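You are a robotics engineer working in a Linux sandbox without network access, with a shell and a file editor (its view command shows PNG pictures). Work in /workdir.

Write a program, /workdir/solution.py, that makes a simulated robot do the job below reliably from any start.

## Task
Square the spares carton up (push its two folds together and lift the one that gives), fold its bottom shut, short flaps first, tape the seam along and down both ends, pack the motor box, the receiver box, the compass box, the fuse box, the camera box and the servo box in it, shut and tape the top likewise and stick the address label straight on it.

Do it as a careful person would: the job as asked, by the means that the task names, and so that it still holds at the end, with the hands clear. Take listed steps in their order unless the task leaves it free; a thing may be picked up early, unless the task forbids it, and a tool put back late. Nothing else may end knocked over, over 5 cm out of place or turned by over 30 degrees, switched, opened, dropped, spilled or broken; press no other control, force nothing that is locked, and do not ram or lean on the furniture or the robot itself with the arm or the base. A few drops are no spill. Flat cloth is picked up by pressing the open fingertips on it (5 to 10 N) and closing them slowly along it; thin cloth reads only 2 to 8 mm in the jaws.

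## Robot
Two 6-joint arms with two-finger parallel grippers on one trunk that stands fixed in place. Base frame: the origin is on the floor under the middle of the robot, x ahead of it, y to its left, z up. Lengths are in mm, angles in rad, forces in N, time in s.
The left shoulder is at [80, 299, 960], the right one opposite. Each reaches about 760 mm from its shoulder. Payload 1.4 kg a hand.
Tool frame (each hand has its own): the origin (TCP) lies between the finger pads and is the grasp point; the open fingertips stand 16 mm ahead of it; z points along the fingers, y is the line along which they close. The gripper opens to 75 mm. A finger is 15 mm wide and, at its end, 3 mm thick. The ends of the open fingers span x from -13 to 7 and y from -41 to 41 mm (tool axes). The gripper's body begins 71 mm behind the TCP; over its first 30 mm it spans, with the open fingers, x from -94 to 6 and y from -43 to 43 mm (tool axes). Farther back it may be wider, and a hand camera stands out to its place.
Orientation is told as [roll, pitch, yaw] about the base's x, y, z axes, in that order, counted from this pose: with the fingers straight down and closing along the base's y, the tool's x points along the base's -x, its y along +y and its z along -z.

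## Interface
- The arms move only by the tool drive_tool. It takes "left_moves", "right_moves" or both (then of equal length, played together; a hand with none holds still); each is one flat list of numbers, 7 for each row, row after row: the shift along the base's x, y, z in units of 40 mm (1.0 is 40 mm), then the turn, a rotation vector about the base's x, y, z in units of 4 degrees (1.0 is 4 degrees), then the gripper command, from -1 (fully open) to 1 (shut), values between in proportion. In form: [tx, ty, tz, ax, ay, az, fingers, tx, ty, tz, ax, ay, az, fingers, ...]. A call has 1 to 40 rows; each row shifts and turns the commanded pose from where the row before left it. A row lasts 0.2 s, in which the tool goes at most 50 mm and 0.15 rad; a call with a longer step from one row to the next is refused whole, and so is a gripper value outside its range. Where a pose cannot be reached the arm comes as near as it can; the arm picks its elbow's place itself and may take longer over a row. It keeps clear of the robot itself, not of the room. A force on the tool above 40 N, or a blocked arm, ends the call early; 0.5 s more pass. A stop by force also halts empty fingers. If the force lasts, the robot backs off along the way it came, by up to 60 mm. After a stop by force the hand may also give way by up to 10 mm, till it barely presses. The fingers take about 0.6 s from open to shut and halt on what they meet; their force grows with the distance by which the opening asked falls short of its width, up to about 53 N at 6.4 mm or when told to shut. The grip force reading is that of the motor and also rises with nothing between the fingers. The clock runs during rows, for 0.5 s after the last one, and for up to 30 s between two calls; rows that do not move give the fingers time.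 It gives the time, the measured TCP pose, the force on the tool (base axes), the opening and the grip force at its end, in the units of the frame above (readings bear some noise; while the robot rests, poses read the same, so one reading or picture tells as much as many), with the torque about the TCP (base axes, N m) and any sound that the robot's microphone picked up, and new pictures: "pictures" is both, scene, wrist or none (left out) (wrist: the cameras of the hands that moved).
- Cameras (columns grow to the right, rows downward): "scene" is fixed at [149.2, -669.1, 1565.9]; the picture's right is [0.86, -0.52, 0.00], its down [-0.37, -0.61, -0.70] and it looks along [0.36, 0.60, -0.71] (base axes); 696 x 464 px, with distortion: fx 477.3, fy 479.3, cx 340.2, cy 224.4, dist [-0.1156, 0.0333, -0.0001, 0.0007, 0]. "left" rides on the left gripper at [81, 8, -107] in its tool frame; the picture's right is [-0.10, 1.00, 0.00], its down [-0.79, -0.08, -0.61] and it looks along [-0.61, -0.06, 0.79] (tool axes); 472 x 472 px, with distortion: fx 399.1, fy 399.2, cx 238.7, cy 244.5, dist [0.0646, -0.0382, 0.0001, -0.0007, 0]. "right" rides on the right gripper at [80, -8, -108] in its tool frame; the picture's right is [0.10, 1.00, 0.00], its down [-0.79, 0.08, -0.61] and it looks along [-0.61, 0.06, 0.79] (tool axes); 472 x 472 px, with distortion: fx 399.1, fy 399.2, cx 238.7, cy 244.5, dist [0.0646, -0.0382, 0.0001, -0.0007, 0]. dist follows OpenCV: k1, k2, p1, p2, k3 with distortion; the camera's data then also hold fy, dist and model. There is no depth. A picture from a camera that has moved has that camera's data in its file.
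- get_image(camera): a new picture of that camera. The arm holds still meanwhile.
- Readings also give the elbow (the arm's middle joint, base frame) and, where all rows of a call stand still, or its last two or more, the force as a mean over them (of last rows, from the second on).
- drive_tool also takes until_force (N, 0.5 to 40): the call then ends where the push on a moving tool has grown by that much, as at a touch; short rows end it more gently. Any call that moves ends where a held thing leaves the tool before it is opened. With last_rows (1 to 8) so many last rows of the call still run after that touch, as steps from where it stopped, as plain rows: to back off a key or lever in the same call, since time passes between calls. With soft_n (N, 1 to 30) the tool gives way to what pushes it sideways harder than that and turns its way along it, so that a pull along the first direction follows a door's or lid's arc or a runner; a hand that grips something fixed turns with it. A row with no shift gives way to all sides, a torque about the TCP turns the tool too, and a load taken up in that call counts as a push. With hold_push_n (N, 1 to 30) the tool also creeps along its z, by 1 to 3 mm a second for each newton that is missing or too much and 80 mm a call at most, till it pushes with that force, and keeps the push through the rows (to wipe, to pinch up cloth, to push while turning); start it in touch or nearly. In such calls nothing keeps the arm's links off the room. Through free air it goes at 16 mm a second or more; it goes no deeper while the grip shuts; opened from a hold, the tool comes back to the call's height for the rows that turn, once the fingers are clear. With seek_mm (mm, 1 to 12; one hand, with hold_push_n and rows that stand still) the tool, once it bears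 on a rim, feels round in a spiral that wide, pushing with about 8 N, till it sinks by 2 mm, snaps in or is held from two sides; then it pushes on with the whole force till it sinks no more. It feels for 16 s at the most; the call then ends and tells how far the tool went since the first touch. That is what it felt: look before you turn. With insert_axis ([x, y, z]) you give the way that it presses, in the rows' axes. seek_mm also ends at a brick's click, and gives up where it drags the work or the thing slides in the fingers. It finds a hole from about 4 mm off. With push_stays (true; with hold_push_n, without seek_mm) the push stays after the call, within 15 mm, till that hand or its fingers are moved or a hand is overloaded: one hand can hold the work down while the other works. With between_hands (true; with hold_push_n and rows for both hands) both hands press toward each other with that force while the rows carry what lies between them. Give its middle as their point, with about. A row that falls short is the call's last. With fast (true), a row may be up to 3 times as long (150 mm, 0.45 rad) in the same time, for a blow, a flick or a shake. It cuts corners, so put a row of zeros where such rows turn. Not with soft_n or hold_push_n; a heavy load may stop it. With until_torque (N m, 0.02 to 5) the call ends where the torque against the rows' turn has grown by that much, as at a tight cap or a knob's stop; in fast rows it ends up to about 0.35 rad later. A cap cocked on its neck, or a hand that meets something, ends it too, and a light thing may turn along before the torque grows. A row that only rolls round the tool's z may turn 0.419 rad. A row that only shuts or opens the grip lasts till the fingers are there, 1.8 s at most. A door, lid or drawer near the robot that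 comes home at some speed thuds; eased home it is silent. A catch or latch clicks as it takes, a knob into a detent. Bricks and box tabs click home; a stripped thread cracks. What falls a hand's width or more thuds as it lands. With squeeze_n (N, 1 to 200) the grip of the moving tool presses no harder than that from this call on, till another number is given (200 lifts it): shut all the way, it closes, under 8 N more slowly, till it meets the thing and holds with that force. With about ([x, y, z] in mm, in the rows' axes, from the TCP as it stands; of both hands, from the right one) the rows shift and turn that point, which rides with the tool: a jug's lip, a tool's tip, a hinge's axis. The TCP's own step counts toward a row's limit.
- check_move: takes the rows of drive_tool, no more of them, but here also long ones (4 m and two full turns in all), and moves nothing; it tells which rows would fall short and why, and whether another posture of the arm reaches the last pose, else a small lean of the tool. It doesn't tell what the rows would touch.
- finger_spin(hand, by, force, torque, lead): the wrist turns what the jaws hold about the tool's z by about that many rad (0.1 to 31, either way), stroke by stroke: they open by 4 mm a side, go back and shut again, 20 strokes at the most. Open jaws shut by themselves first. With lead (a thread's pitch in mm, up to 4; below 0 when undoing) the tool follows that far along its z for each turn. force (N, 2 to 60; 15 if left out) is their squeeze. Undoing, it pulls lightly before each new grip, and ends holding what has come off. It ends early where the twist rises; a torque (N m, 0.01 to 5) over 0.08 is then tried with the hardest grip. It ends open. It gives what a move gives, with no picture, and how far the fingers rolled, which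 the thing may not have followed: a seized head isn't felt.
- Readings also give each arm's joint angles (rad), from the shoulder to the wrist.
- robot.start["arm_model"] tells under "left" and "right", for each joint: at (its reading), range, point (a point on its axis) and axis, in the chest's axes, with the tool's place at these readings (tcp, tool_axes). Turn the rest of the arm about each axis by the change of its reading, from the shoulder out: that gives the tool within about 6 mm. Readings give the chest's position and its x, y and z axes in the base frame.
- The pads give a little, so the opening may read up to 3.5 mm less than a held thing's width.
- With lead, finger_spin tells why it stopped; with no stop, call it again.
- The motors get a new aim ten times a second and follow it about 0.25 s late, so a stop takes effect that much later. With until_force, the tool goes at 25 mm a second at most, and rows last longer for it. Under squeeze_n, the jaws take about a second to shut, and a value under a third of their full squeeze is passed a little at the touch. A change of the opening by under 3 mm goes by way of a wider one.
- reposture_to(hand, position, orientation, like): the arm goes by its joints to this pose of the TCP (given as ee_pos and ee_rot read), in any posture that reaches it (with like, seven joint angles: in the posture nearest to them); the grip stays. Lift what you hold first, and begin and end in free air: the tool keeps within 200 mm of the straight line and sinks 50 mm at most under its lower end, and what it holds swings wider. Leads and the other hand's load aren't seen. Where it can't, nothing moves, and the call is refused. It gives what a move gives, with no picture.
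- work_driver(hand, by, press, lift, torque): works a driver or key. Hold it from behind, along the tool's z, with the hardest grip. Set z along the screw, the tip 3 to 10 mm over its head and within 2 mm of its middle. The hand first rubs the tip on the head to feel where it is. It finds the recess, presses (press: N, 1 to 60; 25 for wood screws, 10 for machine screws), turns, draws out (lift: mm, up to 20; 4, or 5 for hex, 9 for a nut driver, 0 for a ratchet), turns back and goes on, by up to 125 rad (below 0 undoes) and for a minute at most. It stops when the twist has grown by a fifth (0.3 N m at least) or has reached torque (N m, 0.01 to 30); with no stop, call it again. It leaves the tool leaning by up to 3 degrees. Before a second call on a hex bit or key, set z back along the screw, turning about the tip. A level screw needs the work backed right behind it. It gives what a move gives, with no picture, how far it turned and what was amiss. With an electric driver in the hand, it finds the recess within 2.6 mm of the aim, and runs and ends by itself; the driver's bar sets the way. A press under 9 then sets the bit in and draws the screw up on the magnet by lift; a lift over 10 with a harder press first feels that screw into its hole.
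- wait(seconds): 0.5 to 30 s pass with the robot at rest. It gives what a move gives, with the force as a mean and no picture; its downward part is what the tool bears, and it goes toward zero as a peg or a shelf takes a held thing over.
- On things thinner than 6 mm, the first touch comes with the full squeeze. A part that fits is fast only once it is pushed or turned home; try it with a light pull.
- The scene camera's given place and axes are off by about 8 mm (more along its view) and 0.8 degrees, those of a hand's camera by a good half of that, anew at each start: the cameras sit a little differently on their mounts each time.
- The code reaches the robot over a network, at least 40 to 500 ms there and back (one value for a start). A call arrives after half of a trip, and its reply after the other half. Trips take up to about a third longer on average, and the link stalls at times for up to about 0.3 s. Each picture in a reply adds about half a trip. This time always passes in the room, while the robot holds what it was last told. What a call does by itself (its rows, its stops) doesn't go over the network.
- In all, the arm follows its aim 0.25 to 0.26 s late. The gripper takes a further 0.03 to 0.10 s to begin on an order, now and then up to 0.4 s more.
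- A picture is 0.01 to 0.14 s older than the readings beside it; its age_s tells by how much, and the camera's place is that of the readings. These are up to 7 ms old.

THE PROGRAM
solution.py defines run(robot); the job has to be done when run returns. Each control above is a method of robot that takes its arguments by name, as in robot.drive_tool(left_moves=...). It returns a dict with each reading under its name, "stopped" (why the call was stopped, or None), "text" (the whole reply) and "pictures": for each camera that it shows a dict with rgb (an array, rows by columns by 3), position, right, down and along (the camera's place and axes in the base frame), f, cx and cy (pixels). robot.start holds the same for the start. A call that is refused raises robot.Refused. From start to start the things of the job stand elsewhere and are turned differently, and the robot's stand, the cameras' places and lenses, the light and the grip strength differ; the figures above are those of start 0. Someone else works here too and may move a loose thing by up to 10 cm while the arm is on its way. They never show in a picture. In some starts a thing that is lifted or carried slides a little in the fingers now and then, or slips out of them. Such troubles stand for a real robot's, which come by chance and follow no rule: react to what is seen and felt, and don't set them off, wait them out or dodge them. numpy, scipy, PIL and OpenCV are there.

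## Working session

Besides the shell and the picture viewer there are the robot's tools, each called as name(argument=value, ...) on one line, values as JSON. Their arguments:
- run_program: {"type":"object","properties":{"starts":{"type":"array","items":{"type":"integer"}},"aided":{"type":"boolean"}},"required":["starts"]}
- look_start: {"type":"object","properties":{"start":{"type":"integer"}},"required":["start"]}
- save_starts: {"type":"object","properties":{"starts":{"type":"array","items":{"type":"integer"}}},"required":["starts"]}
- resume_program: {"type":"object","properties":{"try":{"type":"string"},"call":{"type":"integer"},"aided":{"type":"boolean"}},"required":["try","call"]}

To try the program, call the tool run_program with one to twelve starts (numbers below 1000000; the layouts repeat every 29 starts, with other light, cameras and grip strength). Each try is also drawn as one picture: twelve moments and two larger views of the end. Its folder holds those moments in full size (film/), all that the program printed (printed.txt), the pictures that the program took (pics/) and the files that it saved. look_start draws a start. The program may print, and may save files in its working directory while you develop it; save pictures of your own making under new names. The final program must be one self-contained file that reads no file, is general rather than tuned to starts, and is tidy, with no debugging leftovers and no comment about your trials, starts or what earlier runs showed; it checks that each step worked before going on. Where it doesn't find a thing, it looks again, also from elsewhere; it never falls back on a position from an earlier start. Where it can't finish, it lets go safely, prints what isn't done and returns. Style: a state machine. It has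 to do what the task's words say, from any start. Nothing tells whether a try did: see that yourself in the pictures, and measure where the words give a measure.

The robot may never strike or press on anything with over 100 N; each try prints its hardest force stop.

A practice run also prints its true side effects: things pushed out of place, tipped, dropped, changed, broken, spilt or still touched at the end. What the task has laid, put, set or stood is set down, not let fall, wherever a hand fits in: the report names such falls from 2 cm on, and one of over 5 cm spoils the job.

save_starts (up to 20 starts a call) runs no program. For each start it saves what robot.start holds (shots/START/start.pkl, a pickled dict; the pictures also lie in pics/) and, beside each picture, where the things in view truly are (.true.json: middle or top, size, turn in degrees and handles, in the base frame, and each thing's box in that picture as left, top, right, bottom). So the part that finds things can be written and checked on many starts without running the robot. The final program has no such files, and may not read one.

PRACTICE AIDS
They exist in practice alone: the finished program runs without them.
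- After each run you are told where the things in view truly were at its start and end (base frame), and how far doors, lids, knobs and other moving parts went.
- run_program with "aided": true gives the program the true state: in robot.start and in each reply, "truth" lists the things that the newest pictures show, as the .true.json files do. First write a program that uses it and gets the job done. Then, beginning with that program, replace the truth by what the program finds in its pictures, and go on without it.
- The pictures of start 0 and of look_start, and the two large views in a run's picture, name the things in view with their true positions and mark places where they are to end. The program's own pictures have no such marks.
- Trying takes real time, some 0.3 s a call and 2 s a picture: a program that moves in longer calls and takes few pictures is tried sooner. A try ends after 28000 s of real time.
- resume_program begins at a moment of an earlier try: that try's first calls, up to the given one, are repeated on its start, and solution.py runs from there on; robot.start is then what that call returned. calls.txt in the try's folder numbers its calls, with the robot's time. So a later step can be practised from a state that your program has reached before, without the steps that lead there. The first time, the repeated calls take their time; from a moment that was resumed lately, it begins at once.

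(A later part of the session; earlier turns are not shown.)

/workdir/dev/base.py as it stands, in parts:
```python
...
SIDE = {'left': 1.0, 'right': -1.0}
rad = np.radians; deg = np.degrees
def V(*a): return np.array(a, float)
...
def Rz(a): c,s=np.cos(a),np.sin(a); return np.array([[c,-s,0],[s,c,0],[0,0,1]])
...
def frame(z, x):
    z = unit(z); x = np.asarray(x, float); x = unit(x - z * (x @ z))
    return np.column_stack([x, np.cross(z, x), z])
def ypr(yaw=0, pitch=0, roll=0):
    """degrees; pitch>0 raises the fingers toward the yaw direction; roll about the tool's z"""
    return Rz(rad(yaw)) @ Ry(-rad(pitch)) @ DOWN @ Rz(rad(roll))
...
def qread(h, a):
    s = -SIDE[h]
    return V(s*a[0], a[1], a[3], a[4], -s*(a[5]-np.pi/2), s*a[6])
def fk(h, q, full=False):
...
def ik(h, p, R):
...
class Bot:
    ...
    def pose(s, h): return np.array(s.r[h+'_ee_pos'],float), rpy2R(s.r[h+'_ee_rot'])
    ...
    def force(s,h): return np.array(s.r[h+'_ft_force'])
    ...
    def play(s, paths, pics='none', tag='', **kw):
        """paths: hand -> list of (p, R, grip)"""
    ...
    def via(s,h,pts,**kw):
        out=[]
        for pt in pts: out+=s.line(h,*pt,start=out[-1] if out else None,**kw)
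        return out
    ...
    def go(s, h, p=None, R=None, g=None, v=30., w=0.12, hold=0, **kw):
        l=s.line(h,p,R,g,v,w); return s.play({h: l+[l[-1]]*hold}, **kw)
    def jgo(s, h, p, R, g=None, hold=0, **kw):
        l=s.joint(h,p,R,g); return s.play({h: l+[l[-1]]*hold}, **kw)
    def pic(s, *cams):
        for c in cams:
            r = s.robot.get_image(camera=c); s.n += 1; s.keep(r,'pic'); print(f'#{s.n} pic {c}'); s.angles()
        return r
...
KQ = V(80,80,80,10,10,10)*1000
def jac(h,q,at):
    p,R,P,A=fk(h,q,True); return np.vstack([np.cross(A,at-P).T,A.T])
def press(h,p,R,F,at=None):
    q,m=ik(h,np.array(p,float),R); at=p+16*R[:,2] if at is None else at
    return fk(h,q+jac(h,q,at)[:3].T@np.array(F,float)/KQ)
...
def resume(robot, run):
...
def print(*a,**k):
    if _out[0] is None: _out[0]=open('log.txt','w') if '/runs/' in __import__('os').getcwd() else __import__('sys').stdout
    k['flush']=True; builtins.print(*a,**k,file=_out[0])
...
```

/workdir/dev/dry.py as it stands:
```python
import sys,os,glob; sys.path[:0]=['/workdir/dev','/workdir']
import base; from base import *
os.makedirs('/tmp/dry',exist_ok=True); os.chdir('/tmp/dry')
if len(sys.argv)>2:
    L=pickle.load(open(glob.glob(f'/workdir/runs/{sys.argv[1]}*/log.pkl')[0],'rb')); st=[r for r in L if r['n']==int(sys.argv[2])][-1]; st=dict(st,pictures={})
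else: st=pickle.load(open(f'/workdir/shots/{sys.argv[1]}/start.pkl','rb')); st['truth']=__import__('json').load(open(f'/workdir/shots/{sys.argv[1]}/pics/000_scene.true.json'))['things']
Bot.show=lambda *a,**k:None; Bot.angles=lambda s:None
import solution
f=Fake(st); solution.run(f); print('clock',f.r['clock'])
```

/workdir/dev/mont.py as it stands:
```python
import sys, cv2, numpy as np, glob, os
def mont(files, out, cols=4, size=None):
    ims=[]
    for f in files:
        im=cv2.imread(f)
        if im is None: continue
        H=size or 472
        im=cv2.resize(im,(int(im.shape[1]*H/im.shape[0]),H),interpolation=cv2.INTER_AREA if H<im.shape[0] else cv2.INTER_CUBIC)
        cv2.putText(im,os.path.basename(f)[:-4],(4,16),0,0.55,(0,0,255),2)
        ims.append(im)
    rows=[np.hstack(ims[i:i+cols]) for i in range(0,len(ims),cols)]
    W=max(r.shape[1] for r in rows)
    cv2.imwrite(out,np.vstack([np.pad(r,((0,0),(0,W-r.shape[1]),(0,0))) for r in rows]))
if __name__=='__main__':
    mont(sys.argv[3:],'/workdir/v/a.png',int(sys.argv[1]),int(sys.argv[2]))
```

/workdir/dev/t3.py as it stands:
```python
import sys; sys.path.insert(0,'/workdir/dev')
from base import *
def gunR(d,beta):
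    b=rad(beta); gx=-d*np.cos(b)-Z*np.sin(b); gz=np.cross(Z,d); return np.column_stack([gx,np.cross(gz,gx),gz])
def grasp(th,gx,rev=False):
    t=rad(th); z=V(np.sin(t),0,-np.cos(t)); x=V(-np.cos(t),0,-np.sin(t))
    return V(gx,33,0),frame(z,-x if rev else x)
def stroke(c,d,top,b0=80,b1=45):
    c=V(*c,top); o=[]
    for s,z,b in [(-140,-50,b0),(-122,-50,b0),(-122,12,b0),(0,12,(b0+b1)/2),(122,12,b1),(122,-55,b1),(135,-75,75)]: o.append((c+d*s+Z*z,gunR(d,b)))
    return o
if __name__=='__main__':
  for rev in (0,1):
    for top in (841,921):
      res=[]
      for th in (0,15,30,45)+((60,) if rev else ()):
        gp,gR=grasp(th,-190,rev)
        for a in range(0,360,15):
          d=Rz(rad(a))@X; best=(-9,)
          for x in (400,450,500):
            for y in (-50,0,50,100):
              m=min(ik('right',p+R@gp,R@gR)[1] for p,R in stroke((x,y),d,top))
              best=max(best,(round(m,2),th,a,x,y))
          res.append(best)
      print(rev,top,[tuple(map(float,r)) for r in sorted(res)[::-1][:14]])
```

View /workdir/v/a.png

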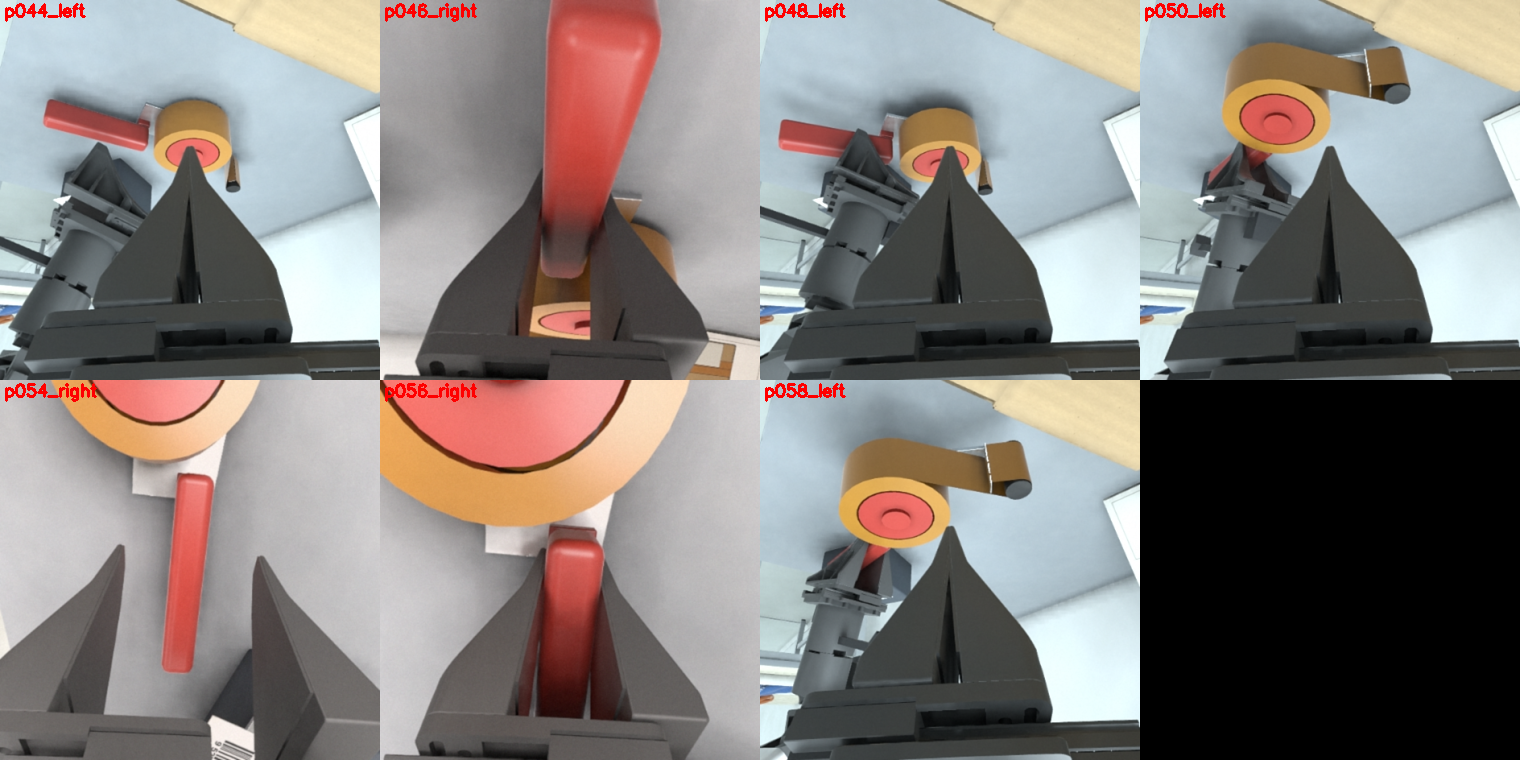

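```bash
cd /workdir; cat >> dev/base.py <<'E'
def loaded(h,p,R,loads):
    """command pose at which the arm rests at p,R while it exerts the forces F at the points"""
    q,m=ik(h,np.array(p,float),R)
    if m<0: print('  !! unreachable (loaded)',h,p,q,round(m,2))
    return fk(h,q+sum(jac(h,q,at)[:3].T@np.array(F,float) for at,F in loads)/KQ)
E
python3 - <<'E'
import sys; sys.path.insert(0,'/workdir/dev')
from base import *
L=pickle.load(open('/workdir/runs/014_start0/log.pkl','rb'))
for r in L:
    if r['n'] in (47,49,57) and 'clock' in r:
        q=qread('right',r['right_joint angles']); qc=ik('right',*r['cmd']['right'])[0]
        print(r['n'],r['right_ft_force'],r['right_torque'],(qc-q)*KQ/1000)
        p,R=fk('right',q)
        for d in (40,60,80,100):
            gx=Rz(rad(11 if r['n']==47 else 81))@X
            print('   ',d,jac('right',q,p+gx*d)[:3].T@V(0,0,4.6)/1000)
E
cat > solution.py <<'E'
import sys; sys.path.insert(0,'/workdir/dev')
from base import *
from t3 import gunR, grasp
def run(robot):
    b=resume(robot,'014'); b.watch=['red tape gun']
    gp,gR=grasp(20,-178,True)
    d=Rz(rad(110))@X; o=V(500,-330,752.5)
    def at(s,z,be,F=(0,0,0)):
        GR=gunR(d,be); Gp=o+d*s+Z*z
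        return (*loaded('right',Gp+GR@gp,GR@gR,[(Gp+GR@V(-115,42,0),4.6*Z),(Gp,F)]),1)
    def rep():
        p,R=b.pose('right'); GR=R@gR.T; Gp=p-GR@gp-o
        print('      roller s,t,z',V(Gp@d,Gp@np.cross(Z,d),Gp[2]),'beta',round(deg(np.arctan2(-GR[2,0],-GR[:,0]@d)),1),'gz',GR[:,2],'Fd',round(b.force('right')@d,1))
    Rl=ypr(-70,35,-60)
    b.jgo('left',V(530,-20,960),Rl)
    b.go('right',b.cmd['right'][0]+Z*90)
    b.jgo('right',*at(0,60,60)); rep(); b.pic('left','right')
    def mv(*a,**k):
        b.play({'right':b.via('right',[at(*x) for x in a],v=8,w=.06)},**k); rep()
    mv((0,5,60)); F=-5*Z
    mv((0,0,60,F),pics='wrist')
    for s in (30,60,90,120): mv((s,0,60,F))
    b.pic('left','right')
    mv((120,30,60)); b.pic('left','right')
    mv((150,0,60,F))
    for be in (80,100,120,135,150):
        mv((150,0,be,F)); b.pic('left','right')
    mv((150,80,120),pics='both'); b.pic('left')
E
python3 dev/dry.py 014 57
```

```text
47 [-0.2, 0.4, -5.2] [-0.16, 0.38, -0.02] [ 0.26 -2.35 -2.44 -0.31  0.07  0.05]
    40 [ 0.   -1.97 -1.25 -0.26  0.04  0.  ]
    60 [ 0.   -2.06 -1.34 -0.35  0.06  0.  ]
    80 [ 0.   -2.15 -1.44 -0.44  0.08  0.  ]
    100 [ 0.   -2.24 -1.53 -0.53  0.09  0.  ]
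49 [0.7, 0.3, -4.7] [-0.39, -0.1, 0.0] [ 0.16 -0.63 -2.3   0.12  0.46  0.06]
    40 [ 0.   -1.88 -1.08 -0.02  0.22  0.  ]
    60 [ 0.   -1.89 -1.09 -0.03  0.31  0.  ]
    80 [ 0.   -1.9  -1.1  -0.05  0.4  -0.  ]
    100 [ 0.   -1.91 -1.11 -0.06  0.49 -0.  ]
57 [0.7, 1.0, -4.4] [-0.22, -0.1, -0.03] [ 0.26 -1.95 -1.96  0.22  0.47  0.05]
    40 [ 0.   -1.84 -1.02  0.03  0.6  -0.01]
    60 [ 0.   -1.83 -1.02  0.03  0.7  -0.01]
    80 [ 0.   -1.83 -1.02  0.03  0.79 -0.01]
    100 [ 0.   -1.83 -1.02  0.03  0.88 -0.01]
resumed at 57 103.6 103.6 [array([0., 0., 0.]), array([0., 0., 0.])]
  !! unreachable goal left [530. -20. 960.] [-0.45  1.15  0.24  1.28 -0.41 -0.38] -0.1388150298878759
      roller s,t,z [-21.09 -37.01  93.52] beta 55.5 gz [-0.92 -0.34 -0.2 ] Fd 0.7
#61 pic left
#62 pic right
      roller s,t,z [-21.52 -38.62  36.11] beta 55.5 gz [-0.92 -0.34 -0.19] Fd 0.7
      roller s,t,z [  0.17   4.24 -25.51] beta 60.8 gz [-0.94 -0.34 -0.04] Fd 0.7
      roller s,t,z [ 29.63   3.83 -24.91] beta 60.7 gz [-0.94 -0.34 -0.04] Fd 0.7
      roller s,t,z [ 59.18   3.32 -24.29] beta 60.6 gz [-0.94 -0.34 -0.04] Fd 0.7
      roller s,t,z [ 88.85   2.73 -23.67] beta 60.5 gz [-0.94 -0.34 -0.04] Fd 0.7
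      roller s,t,z [118.67   2.11 -23.09] beta 60.5 gz [-0.94 -0.34 -0.05] Fd 0.7
#69 pic left
#70 pic right
      roller s,t,z [113.64 -33.22  49.13] beta 59.1 gz [-0.93 -0.33 -0.18] Fd 0.7
#72 pic left
#73 pic right
      roller s,t,z [148.63   1.51 -22.59] beta 60.5 gz [-0.94 -0.34 -0.05] Fd 0.7
      roller s,t,z [143.15   3.94 -23.05] beta 79.3 gz [-0.94 -0.33 -0.04] Fd 0.7
#76 pic left
#77 pic right
      roller s,t,z [136.67  -0.85 -22.02] beta 97.9 gz [-0.95 -0.31 -0.05] Fd 0.7
#79 pic left
#80 pic right
      roller s,t,z [129.78  -6.79 -24.38] beta 116.1 gz [-0.95 -0.3  -0.06] Fd 0.7
#82 pic left
#83 pic right
      roller s,t,z [128.09  -9.13 -28.77] beta 130.0 gz [-0.95 -0.29 -0.06] Fd 0.7
#85 pic left
#86 pic right
      roller s,t,z [130.98  -9.11 -32.81] beta 144.3 gz [-0.96 -0.29 -0.05] Fd 0.7
#88 pic left
#89 pic right
      roller s,t,z [139.44 -17.7   84.31] beta 118.1 gz [-0.94 -0.32 -0.12] Fd 0.7
#91 pic left
clock 145.5
```

```bash
cd /workdir; cat > dev/fitk.py <<'E'
import sys,glob; sys.path.insert(0,'/workdir/dev')
from base import *
for h in SIDE:
  D=[];T=[];seen=set()
  for f in sorted(glob.glob('/workdir/runs/*/log.pkl')):
    if int(f.split('/')[3][:3])<int(sys.argv[1]): continue
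    for r in pickle.load(open(f,'rb')):
        if 'clock' not in r or r.get('stopped') or 'out of reach' in r['text'] or 'cmd' not in r: continue
        q=qread(h,r[h+'_joint angles']); qc,m=ik(h,*r['cmd'][h])
        key=tuple(qc.round(3))
        if m<0 or key in seen: continue
        seen.add(key)
        p,R=fk(h,q); tau=-jac(h,q,p).T@np.r_[r[h+'_ft_force'],1000*V(*r[h+'_torque'])]/1000
        D.append(qc-q);T.append(tau)
  D=np.array(D);T=np.array(T); print(h,len(D))
  for j in range(6):
    w=np.ones(len(D))
    for it in range(5):
        k=(w*D[:,j])@T[:,j]/((w*D[:,j])@D[:,j]); e=T[:,j]-k*D[:,j]; w=1/(1+(e/(2*np.median(abs(e))))**2)
    print('  ',j,round(k,1),round((w*T[:,j])@T[:,j]/((w*D[:,j])@T[:,j]),1),'res',np.median(abs(e)).round(3),'max tau',abs(T[:,j]).max().round(2))
E
python3 dev/fitk.py 6
```

```text
left 57
   0 80.5 80.7 res 0.177 max tau 10.44
   1 41.5 98.7 res 0.367 max tau 2.08
   2 65.9 85.5 res 0.446 max tau 3.94
   3 11.7 12.3 res 0.132 max tau 2.59
   4 9.9 10.0 res 0.068 max tau 4.76
   5 9.8 9.8 res 0.028 max tau 1.38
right 70
   0 79.4 79.8 res 0.252 max tau 13.2
   1 22.7 103.4 res 0.441 max tau 2.43
   2 15.4 112.0 res 0.371 max tau 2.07
   3 15.0 24.9 res 0.268 max tau 1.95
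   4 9.7 9.7 res 0.076 max tau 4.53
   5 10.1 10.2 res 0.04 max tau 1.22
```

```bash
cd /workdir; sed -i 's/V(530,-20,960)/V(500,-20,950)/; s/V(-115,42,0)/V(-122,42,0)/' solution.py
```

```text
(no output)
```

resume_program(try="014_start0", call=57, aided=true)

```text
start 0: the program ran to its end; ended at 145 s after 34 calls; force stops 0; side effects: spares tape gun is still touched; picture: runs/015_start0/film.png
truly, at the start (base frame, mm): spares carton middle [465.0, 122.0, 742.0], turned -81.0 degrees; motor box middle [559.0, 411.0, 759.0], turned -7.0 degrees; spares carton inside top [421.0, 115.0, 823.0], turned -81.0 degrees; receiver box middle [473.0, 306.0, 752.0], turned -152.0 degrees; compass box middle [708.0, 99.0, 754.0], turned 151.0 degrees; fuse box middle [570.0, 327.0, 753.0], turned 9.0 degrees; camera box middle [689.0, 471.0, 758.0], turned 60.0 degrees; servo box middle [639.0, 235.0, 754.0], turned -5.0 degrees; address label middle [529.0, -457.0, 815.0], turned -121.0 degrees; spares carton back bottom flap middle [401.0, -51.0, 751.0], turned to 0.0 degrees (shut 90.0, open 0.0); spares carton right bottom flap middle [410.0, -80.0, 745.0], turned to -0.0 degrees (shut 90.0, open 0.0); spares carton left bottom flap middle [374.0, 137.0, 748.0], turned to 0.0 degrees (shut 90.0, open 0.0); spares carton left wall middle [460.0, 151.0, 748.0], turned to 2.0 degrees (shut 90.0, open 0.0); spares carton front bottom flap middle [375.0, 107.0, 742.0], turned to 0.0 degrees (shut 90.0, open 0.0); spares carton left top flap middle [547.0, 166.0, 748.0], turned to 0.0 degrees (shut 90.0, open 0.0); spares carton back wall middle [491.0, -36.0, 751.0], turned to 178.0 degrees (shut 90.0, open 0.0)
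truly, at the end (base frame, mm): spares carton middle [466.0, 121.0, 742.0], turned -79.0 degrees; motor box middle [559.0, 411.0, 759.0], turned -7.0 degrees; compass box middle [708.0, 99.0, 754.0], turned 151.0 degrees; camera box middle [689.0, 471.0, 758.0], turned 60.0 degrees; address label middle [529.0, -457.0, 815.0], turned -121.0 degrees; red tape gun middle [485.0, -291.0, 914.0], turned 110.0 degrees; spares carton back wall middle [472.0, 89.0, 902.0], turned to 101.9 degrees (shut 90.0, open 0.0); spares carton right wall middle [490.0, -5.0, 822.0], turned to 78.1 degrees (shut 90.0, open 0.0); spares carton back top flap middle [562.0, 106.0, 902.0], turned to 0.0 degrees (shut 90.0, open 0.0); spares carton back bottom flap middle [382.0, 71.0, 902.0], turned to 0.0 degrees (shut 90.0, open 0.0); spares carton right top flap middle [576.0, 12.0, 821.0], turned to 0.0 degrees (shut 90.0, open 0.0); spares carton right bottom flap middle [404.0, -21.0, 821.0], turned to 0.4 degrees (shut 90.0, open 0.0); label feeder middle [551.0, -471.0, 777.0], turned -121.0 degrees; spares carton front bottom flap middle [376.0, 103.0, 742.0], turned to 0.0 degrees (shut 90.0, open 0.0); spares carton left bottom flap middle [362.0, 198.0, 822.0], turned to 0.0 degrees (shut 90.0, open 0.0); carton leaflet middle [893.0, 65.0, 873.0], turned -100.0 degrees
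truly, parts that move: spares carton back bottom flap turns from 90 (shut) to 0 (open) degrees: 0 at the start, 0 to 0 on the way, 0 at the end; spares carton right bottom flap turns from 90 (shut) to 0 (open) degrees: -0 at the start, -0 to 0.4 on the way, 0.4 at the end; spares carton left bottom flap turns from 90 (shut) to 0 (open) degrees: 0 at the start, 0 to 0 on the way, 0 at the end; spares carton left wall turns from 90 (shut) to 0 (open) degrees: 2 at the start, 2 to 78.1 on the way, 78.1 at the end; spares carton front bottom flap turns from 90 (shut) to 0 (open) degrees: 0 at the start, 0 to 0 on the way, 0 at the end; spares carton left top flap turns from 90 (shut) to 0 (open) degrees: 0 at the start, 0 to 1.1 on the way, 1.1 at the end; spares carton back wall turns from 90 (shut) to 0 (open) degrees: 178 at the start, 101.9 to 178 on the way, 101.9 at the end; spares carton right wall turns from 90 (shut) to 0 (open) degrees: 78.1 at the start, 78.1 to 78.1 on the way, 78.1 at the end
```

```bash
cd /workdir; dev/lg 015 300 | grep -v "pic \|truth"; cd runs/015*; python3 ../../dev/mont.py 5 330 p061_left.png p062_right.png p069_left.png p070_right.png p072_left.png p073_right.png p076_left.png p079_left.png p082_left.png p083_right.png p085_left.png p088_left.png p089_right.png p090_right.png p091_left.png
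```

```text
resumed at 57 103.6 103.1 [array([0.1, 0. , 0.1]), array([0. , 0.2, 0.5])]
#58 t=105.0 | L p=[499.8 -19.9 953.6] e=[-0.2 0.1 3.6] eR=[-0.1 -0.5 -0.2] F=[ 0.5 -0.4 0.5] w=0.0 g=40.4 
#59 t=106.4 | R p=[ 491.8 -283.1 918.2] e=[ -4.5 -8.9 -20.8] eR=[-2.6 2.5 0.2] F=[-1. 0.8 -4.7] w=21.8 g=52.9 
#60 t=112.0 | R p=[ 481.6 -274.1 984.6] e=[-11.8 -0.2 -44.1] eR=[ 1.1 8.5 -0.1] F=[ 0.3 -0.1 -5. ] w=21.8 g=53.2 
 roller s,t,z [-1.06 -3.61 61.27] beta 60.2 gz [-0.94 -0.34 -0.01] Fd -0.2
#63 t=114.4 | R p=[ 480.3 -275.1 931.6] e=[-15.2 -1.4 -39.8] eR=[ 1.2 7.8 -0.3] F=[ 0. -0.8 -3.8] w=21.8 g=52.6 
 roller s,t,z [-1.94 -3.31 8.42] beta 60.1 gz [-0.94 -0.34 -0.02] Fd -0.8
#64 t=116.5 | R p=[ 479.1 -274. 928.6] e=[ 2.1 -1.8 10.3] eR=[-0.1 -1.8 -0.1] F=[-1.1 -0.8 2. ] w=21.8 g=52.9 
 roller s,t,z [ 0.28 -2.02 5.14] beta 60.3 gz [-0.94 -0.34 -0.02] Fd -0.4
#65 t=118.0 | R p=[ 472.2 -249.8 926.7] e=[ 5.2 -5.6 7.9] eR=[-1.3 -2.1 -0.4] F=[ 1.4 -0.6 0.5] w=21.8 g=52.4 
 roller s,t,z [21.39 -3.23 4.67] beta 59.0 gz [-0.94 -0.34 -0.01] Fd -1.0
#66 t=119.4 | R p=[ 462.1 -221. 926.9] e=[ 5.1 -4.9 7.5] eR=[-1.3 -2.1 -0.3] F=[ 1. -0.5 0.5] w=21.8 g=53.3 
 roller s,t,z [51.69 -4.03 4.96] beta 58.9 gz [-0.94 -0.34 -0.02] Fd -0.8
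#67 t=120.7 | R p=[ 450.8 -193.2 927. ] e=[ 3.7 -5.3 7. ] eR=[-1.2 -2.1 -0.4] F=[ 1.4 -0.4 0.6] w=21.8 g=52.2 
 roller s,t,z [81.73 -3.3 5.05] beta 58.9 gz [-0.94 -0.34 -0.02] Fd -0.9
#68 t=122.1 | R p=[ 439.5 -165.2 927.1] e=[ 2.4 -5.5 6.6] eR=[-1.2 -1.8 -0.5] F=[ 1. -0.3 0.8] w=21.8 g=53.0 
 roller s,t,z [112.1 -1.6 5.07] beta 59.0 gz [-0.94 -0.33 -0.02] Fd -0.6
#71 t=124.7 | R p=[ 438.4 -160.9 952.3] e=[-12.2 -3.9 -37. ] eR=[-1.8 6.4 0.7] F=[-0.5 -0.1 -5.4] w=21.8 g=53.3 
 roller s,t,z [120.66 -1.89 28.77] beta 60.4 gz [-0.94 -0.34 -0.01] Fd 0.1
#74 t=127.5 | R p=[ 430.3 -137.1 927.5] e=[ 3.2 -5.7 6.4] eR=[-1. -1.6 -1.1] F=[-0.8 -0.5 0.9] w=21.8 g=53.0 
 roller s,t,z [142.36 -2.11 5.2 ] beta 59.2 gz [-0.95 -0.33 -0.02] Fd -0.2
#75 t=129.9 | R p=[ 455.5 -193.1 942. ] e=[ 7.5 -1.3 11.6] eR=[-0.1 -3.6 -0.5] F=[0.9 0.3 0.7] w=21.8 g=52.9 
 roller s,t,z [139.73 -13.26 8.7 ] beta 78.2 gz [-0.94 -0.33 -0.05] Fd -0.0
#78 t=132.4 | R p=[ 476.4 -250.8 933.6] e=[ 4.5 0.9 11.5] eR=[ 0.8 -2.3 -0.8] F=[-1. -0.1 1.3] w=21.8 g=53.3 
 roller s,t,z [140.01 -13.6 9.66] beta 98.0 gz [-0.94 -0.33 -0.05] Fd 0.2
#81 t=135.0 | R p=[ 495.5 -301.5 902.6] e=[1.2 3.4 9.3] eR=[ 2.5 -0.2 -0.7] F=[0.1 0.8 2.2] w=21.8 g=53.0 
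 roller s,t,z [142.06 -13.28 9.47] beta 118.5 gz [-0.94 -0.33 -0.04] Fd 0.7
#84 t=137.0 | R p=[ 506. -329. 873.9] e=[-1. 6.7 15.1] eR=[ 2. -0.6 1.4] F=[-2.3 0. 4.4] w=21.8 g=53.3 
 roller s,t,z [141.8 -9.89 10.35] beta 131.7 gz [-0.93 -0.36 -0.06] Fd 0.8
#87 t=139.1 | R p=[ 519.3 -357. 862.4] e=[ 4.7 -1.5 45.6] eR=[ 3.2 -2.7 2.2] F=[-3.4 -0.9 16.2] w=21.8 g=52.8 
 roller s,t,z [134.46 -11.77 38.72] beta 146.4 gz [-0.92 -0.37 -0.11] Fd 0.3
#90 t=144.6 | R p=[ 489.3 -298.5 967. ] e=[ -7.9 -0.1 -30.8] eR=[ 0.5 5.2 -1.2] F=[ 0. 1.3 -5.3] w=21.8 g=53.4 
 roller s,t,z [151.06 -1.58 77.04] beta 120.1 gz [-0.94 -0.34 -0. ] Fd 1.2
```

View /workdir/v/a.png

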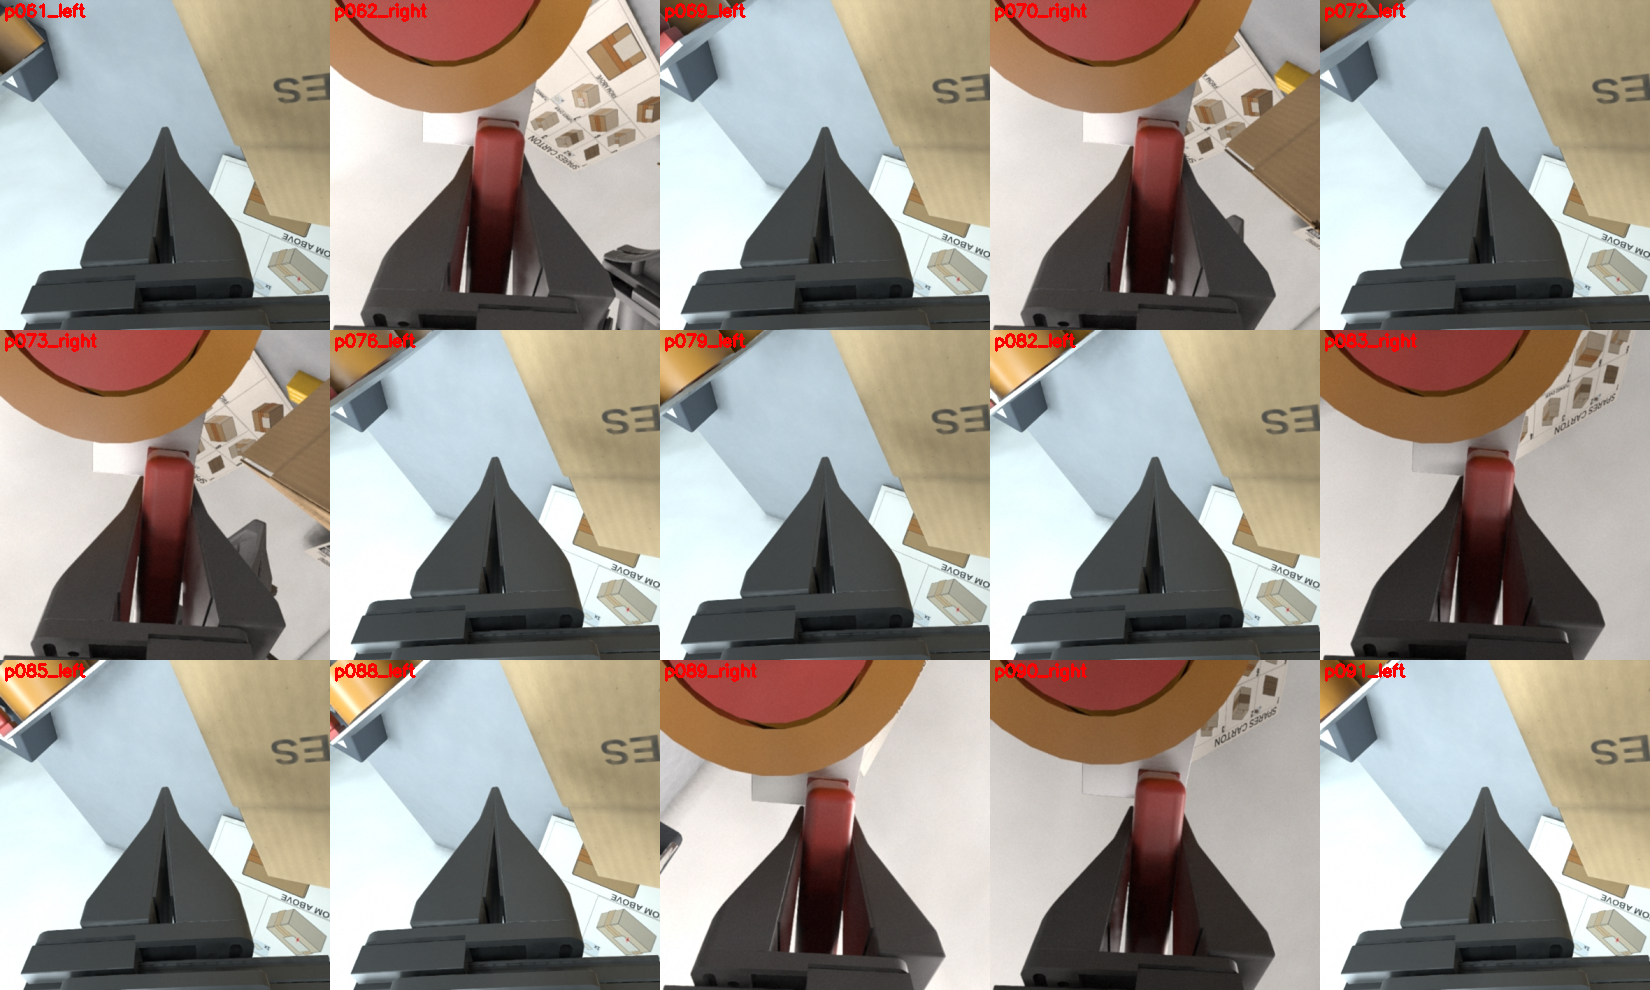

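```bash
cd /workdir/runs/015*; ls film; python3 - <<'E'
import cv2,glob,numpy as np
f=sorted(glob.glob('film/*')); ims=[cv2.imread(x) for x in f]; print(ims[0].shape)
c=[cv2.resize(i[170:464,230:560],None,fx=1.2,fy=1.2) for i in ims[4:]]
cv2.imwrite('/workdir/v/a.png',np.vstack([np.hstack(c[:4]),np.hstack(c[4:8])]))
E
```

```text
00_69s.png
01_76s.png
02_82s.png
03_88s.png
04_96s.png
05_103s.png
06_112s.png
07_118s.png
08_125s.png
09_132s.png
10_145s.png
11_145s.png
(400, 640, 3)
```

View /workdir/v/a.png

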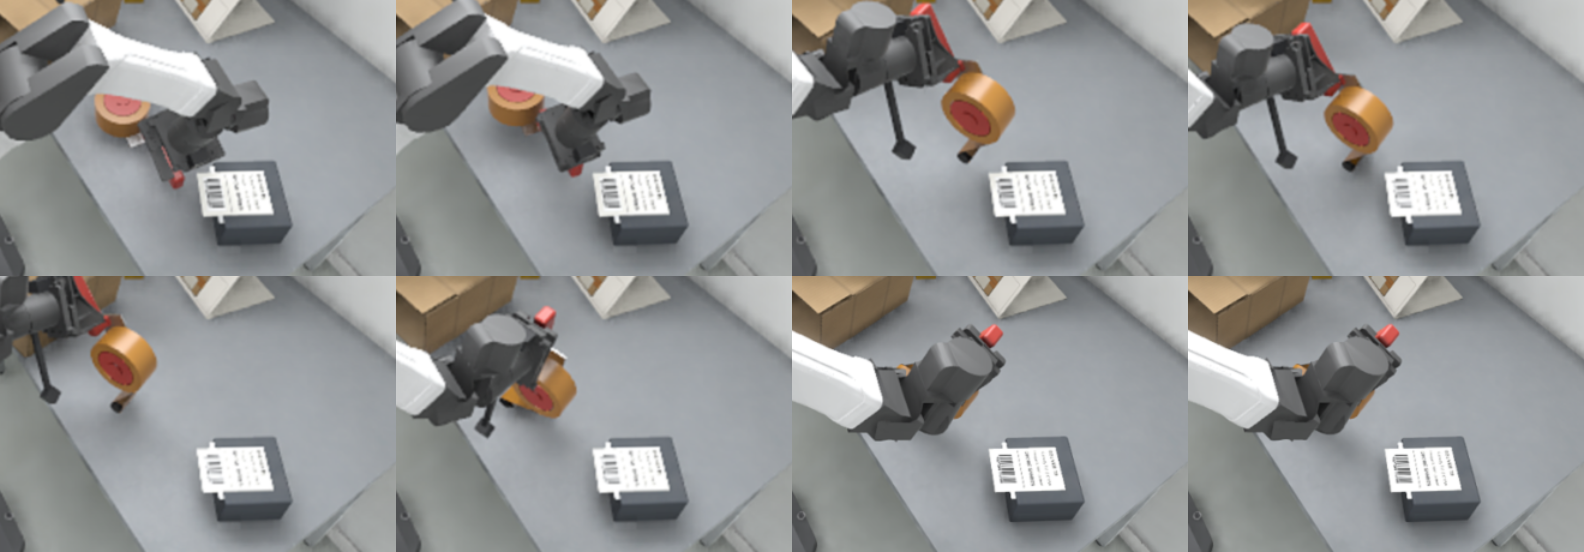

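```bash
cd /workdir; cat > dev/gun.py <<'E'
from base import *
from t3 import gunR, grasp
class Gun:
    def __init__(s,b,o,d,th=20,gx=-178):
        s.b=b; s.o=o; s.d=d; s.gp,s.gR=grasp(th,gx,True)
    def at(s,a,z,be,F=(0,0,0),t=0):
        GR=gunR(s.d,be); Gp=s.o+s.d*a+Z*z+np.cross(Z,s.d)*t
        return (*loaded('right',Gp+GR@s.gp,GR@s.gR,[(Gp+GR@V(-122,42,0),4.6*Z),(Gp,F)]),1)
    def rep(s):
        b,d=s.b,s.d; p,R=b.pose('right'); GR=R@s.gR.T; Gp=p-GR@s.gp-s.o; F=b.force('right')+4.6*Z
        print('      roller s,t,z',V(Gp@d,Gp@np.cross(Z,d),Gp[2]).round(0),'beta',round(deg(np.arctan2(-GR[2,0],-GR[:,0]@d)),1),'gz',V(GR[:,2]@d,GR[2,2]),'Fd,z',V(F@d,F[2]).round(1))
    def mv(s,*a,v=8,w=.06,**k):
        s.b.play({'right':s.b.via('right',[s.at(*x) for x in a],v=v,w=w)},**k); s.rep()
def turn_gun(b,c,yaw,shift,by):
    GR=Rz(rad(yaw)); Gp=V(*c)+GR@V(141,-50,0)
    gp,gR=grasp(20,-205); p=Gp+GR@gp; R=GR@gR
    L=lambda p,R:(*loaded('right',p,R,[(p+R@gR.T@V(83,9,0),4.6*Z)]),1)
    b.jgo('right',p-R[:,2]*80,R,-.6); b.go('right',p-Z*3,v=15); b.go('right',g=1,hold=3)
    T=Rz(rad(by)); R2=T@R; p2=p+shift
    b.play({'right':b.via('right',[L(p+Z*30,R),L(p2+Z*30,R),L(p2+Z*30,Rz(rad(by/2))@R),L(p2+Z*30,R2),L(p2,R2),(p2-Z*3,R2,1)],v=12,w=.08)})
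    b.go('right',g=-.6,hold=1); b.go('right',p2-R2[:,2]*80)
    return p2+T@(Gp-p),T@GR
def take_gun(b,Gp,GR,th=20):
    gp,gR=grasp(th,-180,True); p=Gp+GR@gp; R=GR@gR
    b.jgo('right',p-R[:,2]*80,R,-.6)
    b.go('right',p-Z*3,v=15); b.go('right',g=1,hold=3,pics='both')
    b.go('right',p+Z*170,v=15)
E
cat > solution.py <<'E'
import sys; sys.path.insert(0,'/workdir/dev')
from gun import *
def run(robot):
    b=Bot(robot)
    c=V(465,122,740); a=rad(-81); u=V(np.cos(a),np.sin(a),0); v=np.cross(Z,u)
    take_gun(b,*turn_gun(b,(552,-271,769),10,V(-70,-70,0),65))
    R=frame(-Z+v*.5,-v); tip=c-u*70+v*100+Z*8
    b.jgo('left',tip+Z*60,R,1); b.go('left',tip-16*R[:,2],v=15); b.go('left',*press('left',tip-16*R[:,2],R,-12*Z),v=15)
    g=Gun(b,c+u*250+Z*(12+12.5),-u)
    b.jgo('right',*g.at(0,60,60)); F=-6*Z
    g.mv((0,5,60)); g.mv((0,0,60,F),pics='scene')
    for s in (20,40,60,80): g.mv((s,0,60,F))
    b.pic('scene')
    g.mv((80,30,60),pics='scene')
    F=-12*Z
    g.mv((100,0,60),(100,0,60,F))
    for s in (120,140,160): g.mv((s,0,60,F))
    b.pic('scene')
    g.mv((170,30,60),pics='scene')
E
python3 dev/dry.py 0 | grep -v roller
```

```text
#21 pic scene
#27 pic scene
clock 62.8
```

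run_program(starts=[0], aided=true)

```text
start 0: the program ran to its end; ended at 60 s after 28 calls; force stops 0; side effects: spares carton left top is still touched; spares tape gun is still touched; picture: runs/016_start0/film.png
truly, at the start (base frame, mm): spares carton middle [465.0, 122.0, 742.0], turned -81.0 degrees; motor box middle [559.0, 411.0, 759.0], turned -7.0 degrees; spares carton inside top [421.0, 115.0, 823.0], turned -81.0 degrees; receiver box middle [473.0, 306.0, 752.0], turned -152.0 degrees; compass box middle [708.0, 99.0, 754.0], turned 151.0 degrees; fuse box middle [570.0, 327.0, 753.0], turned 9.0 degrees; camera box middle [689.0, 471.0, 758.0], turned 60.0 degrees; servo box middle [639.0, 235.0, 754.0], turned -5.0 degrees; address label middle [529.0, -457.0, 815.0], turned -121.0 degrees; spares carton back bottom flap middle [401.0, -51.0, 751.0], turned to 0.0 degrees (shut 90.0, open 0.0); spares carton right bottom flap middle [410.0, -80.0, 745.0], turned to -0.0 degrees (shut 90.0, open 0.0); spares carton left bottom flap middle [374.0, 137.0, 748.0], turned to 0.0 degrees (shut 90.0, open 0.0); spares carton left wall middle [460.0, 151.0, 748.0], turned to 2.0 degrees (shut 90.0, open 0.0); spares carton front bottom flap middle [375.0, 107.0, 742.0], turned to 0.0 degrees (shut 90.0, open 0.0); spares carton left top flap middle [547.0, 166.0, 748.0], turned to 0.0 degrees (shut 90.0, open 0.0); spares carton back wall middle [491.0, -36.0, 751.0], turned to 178.0 degrees (shut 90.0, open 0.0)
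truly, at the end (base frame, mm): spares carton middle [465.0, 122.0, 742.0], turned -81.0 degrees; spares carton inside top [421.0, 114.0, 823.0], turned -81.0 degrees; receiver box middle [473.0, 306.0, 752.0], turned -152.0 degrees; compass box middle [708.0, 99.0, 754.0], turned 151.0 degrees; fuse box middle [570.0, 327.0, 753.0], turned 9.0 degrees; servo box middle [639.0, 235.0, 754.0], turned -5.0 degrees; address label middle [529.0, -457.0, 815.0], turned -121.0 degrees; spares carton left top flap middle [547.0, 166.0, 748.0], turned to 0.3 degrees (shut 90.0, open 0.0); red tape gun middle [471.0, 39.0, 909.0], turned -89.0 degrees; spares carton front top flap middle [555.0, 137.0, 742.0], turned to -0.0 degrees (shut 90.0, open 0.0); spares carton left wall middle [460.0, 151.0, 748.0], turned to 2.0 degrees (shut 90.0, open 0.0); spares carton left bottom flap middle [374.0, 137.0, 748.0], turned to 0.0 degrees (shut 90.0, open 0.0); spares carton front bottom flap middle [375.0, 107.0, 742.0], turned to 0.0 degrees (shut 90.0, open 0.0); spares carton back wall middle [491.0, -36.0, 751.0], turned to 178.0 degrees (shut 90.0, open 0.0); spares carton back bottom flap middle [401.0, -51.0, 751.0], turned to 0.4 degrees (shut 90.0, open 0.0); spares carton back top flap middle [582.0, -21.0, 751.0], turned to 0.0 degrees (shut 90.0, open 0.0)
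truly, parts that move: spares carton back bottom flap turns from 90 (shut) to 0 (open) degrees: 0 at the start, 0 to 0.4 on the way, 0.4 at the end; spares carton right bottom flap turns from 90 (shut) to 0 (open) degrees: -0 at the start, -0 to -0 on the way, -0 at the end; spares carton left bottom flap turns from 90 (shut) to 0 (open) degrees: 0 at the start, 0 to 0 on the way, 0 at the end; spares carton left wall turns from 90 (shut) to 0 (open) degrees: 2 at the start, 2 to 2 on the way, 2 at the end; spares carton front bottom flap turns from 90 (shut) to 0 (open) degrees: 0 at the start, 0 to 0 on the way, 0 at the end; spares carton left top flap turns from 90 (shut) to 0 (open) degrees: 0 at the start, 0 to 0.4 on the way, 0.3 at the end; spares carton back wall turns from 90 (shut) to 0 (open) degrees: 178 at the start, 178 to 178 on the way, 178 at the end; spares carton right wall turns from 90 (shut) to 0 (open) degrees: 2 at the start, 2 to 2 on the way, 2 at the end
```

```bash
cd /workdir; dev/lg 016 300 | tail -42 | grep -v "pic " | sed 's/| R p.*g=[0-9.]*//'; cd runs/016*; python3 ../../dev/mont.py 3 400 $(ls p0*_scene.png | tail -5)
```

```text
#5 t=15.1  
#6 t=16.3  
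#7 t=22.0  
#8 t=23.8  
#9 t=25.6  
 truth C:[465.0, 122.0, 742.0] y-81.0 t0 lewa=2
#10 t=28.6  
#11 t=30.6 | L p=[551.6 206.4 810. ] e=[-1.2 -0.4 2. ] eR=[ 0. 0.4 -0.1] F=[-2.2 0. 0.9] w=0.0 g=38.6 
#12 t=32.0 | L p=[547.6 206.1 765.7] e=[1.8 0.4 3.4] eR=[-0.2 -0.1 -0.2] F=[1.5 0. 0.7] w=0.0 g=38.5 
#13 t=33.5 | L p=[545.1 205.8 762.4] e=[51.5 -8.5 46.4] eR=[ -1.6 -11.2 0.3] F=[ 0.4 0.4 12.1] w=0.0 g=37.9 
#14 t=39.8  
#15 t=42.0  
 roller s,t,z [ 5. -5. 12.] beta 61.1 gz [ 0. -0.02] Fd,z [0. 0.9]
#16 t=43.8  
 truth C:[465.0, 122.0, 742.0] y-81.0 t0 lewa=2 
 roller s,t,z [ 4. -1. 3.] beta 60.7 gz [-0. -0.] Fd,z [-0.7 6.6]
#17 t=45.1  
 roller s,t,z [15. 1. 3.] beta 59.5 gz [ 0.01 -0. ] Fd,z [0.6 6.3]
#18 t=46.2  
 roller s,t,z [33. 0. 4.] beta 59.2 gz [ 0.01 -0. ] Fd,z [-2.1 6.2]
#19 t=47.4  
 roller s,t,z [53. 1. 4.] beta 59.1 gz [ 0.01 -0. ] Fd,z [-2. 6.3]
#20 t=48.6  
 roller s,t,z [73. 1. 4.] beta 59.1 gz [0.01 0. ] Fd,z [-0.8 5.7]
 truth C:[465.0, 122.0, 742.0] y-81.0 t0 lewa=2 
#22 t=51.0  
 truth C:[465.0, 122.0, 742.0] y-81.0 t0 lewa=2 
 roller s,t,z [82. -2. 28.] beta 60.6 gz [ 0. -0.01] Fd,z [ 0.8 -0.1]
#23 t=54.7  
 roller s,t,z [104. -1. 3.] beta 60.9 gz [-0. -0.01] Fd,z [ 0.4 12.4]
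#24 t=55.8  
 roller s,t,z [109. 1. 3.] beta 58.6 gz [0.01 0.01] Fd,z [-1.6 10. ]
#25 t=57.0  
 roller s,t,z [119. 6. 2.] beta 56.4 gz [0.02 0.02] Fd,z [-3.3 12. ]
#26 t=58.2  
 roller s,t,z [130. 8. 2.] beta 55.0 gz [0.02 0.03] Fd,z [-1.9 11.3]
 truth C:[465.0, 122.0, 742.0] y-81.0 t0 lewa=2
#28 t=59.6  right hand out of reach, approached as far as the arm can: row 4 (row 4: the arm would meet the other arm; short by 7.0 mm and 0.017 rad)
 truth C:[465.0, 122.0, 742.0] y-81.0 t0 lewa=2
 roller s,t,z [137. 11. 4.] beta 55.9 gz [0.02 0.03] Fd,z [-1.2 7.8]
```

View /workdir/v/a.png

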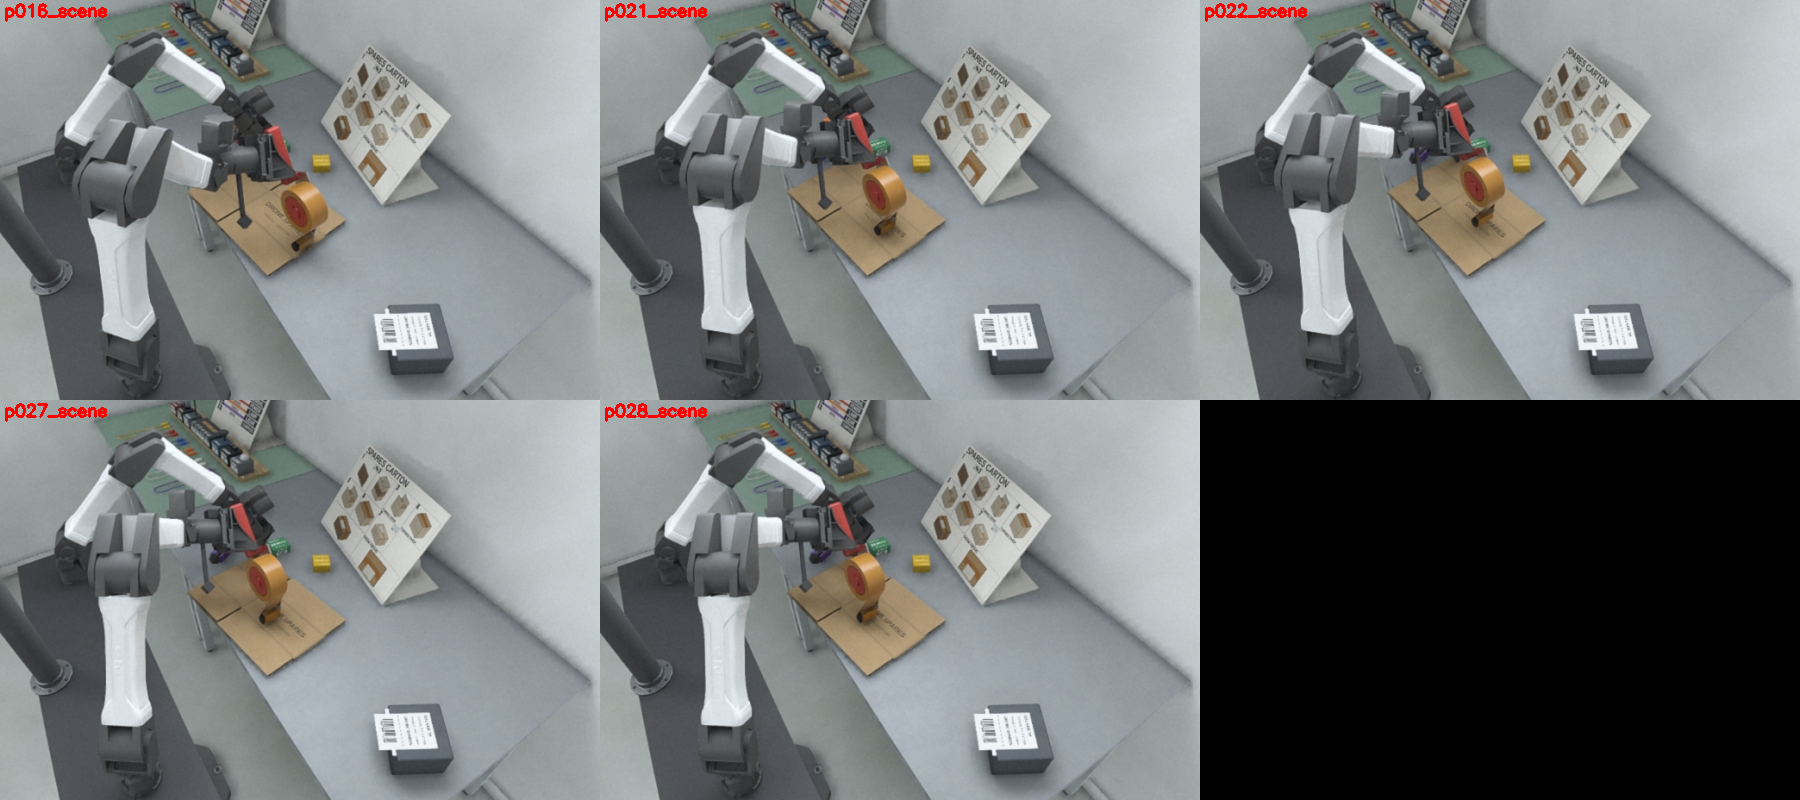

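```bash
cd /workdir; ls v; cat dev/t2.py | head -30; python3 - <<'E'
import cv2,numpy as np
a=cv2.imread('/workdir/runs/014_start0/p050_left.png')[30:210,90:360]
a=cv2.resize(a,None,fx=4,fy=4,interpolation=cv2.INTER_CUBIC)
b=cv2.imread('/workdir/runs/016_start0/p027_scene.png')[160:304,250:370]
b=cv2.resize(b,None,fx=5,fy=5,interpolation=cv2.INTER_CUBIC)
cv2.imwrite('/workdir/v/a.png',np.hstack([a,b]))
E
```

```text
a.png
m0.png
m1.png
m2.png
import sys; sys.path.insert(0,'/workdir/dev')
from base import *
out=[]
for st,c in [(14,(402,-271)),(2,(502,-271)),(22,(352,-221))]:
    s=pickle.load(open(f'shots/{st}/start.pkl','rb')); cam=Cam(s['pictures']['scene'])
    u=Rz(rad(10))@X; v=Rz(rad(10))@Y; row=[]
    for z in (797,742):
        im=cam.ortho(V(*c,z)-190*u+100*v,u*.4,-v*.4,950,500)
        for i in range(0,950,50): cv2.line(im,(i+25,0),(i+25,8),(255,255,0)); cv2.putText(im,str(int(i*.4-180)),(i+10,22),0,.4,(255,255,0))
        for i in range(0,500,50): cv2.line(im,(0,i),(8,i),(255,255,0)); cv2.putText(im,str(int(100-i*.4)),(10,i+4),0,.4,(255,255,0))
        im[0::50,25::50]=(0,255,0); im[1::50,25::50]=(0,255,0);im[0::50,26::50]=(0,255,0); im[1::50,26::50]=(0,255,0)
        row.append(im)
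    out.append(np.hstack(row))
cv2.imwrite('v/a.png',np.vstack(out)[:,:,::-1])
```

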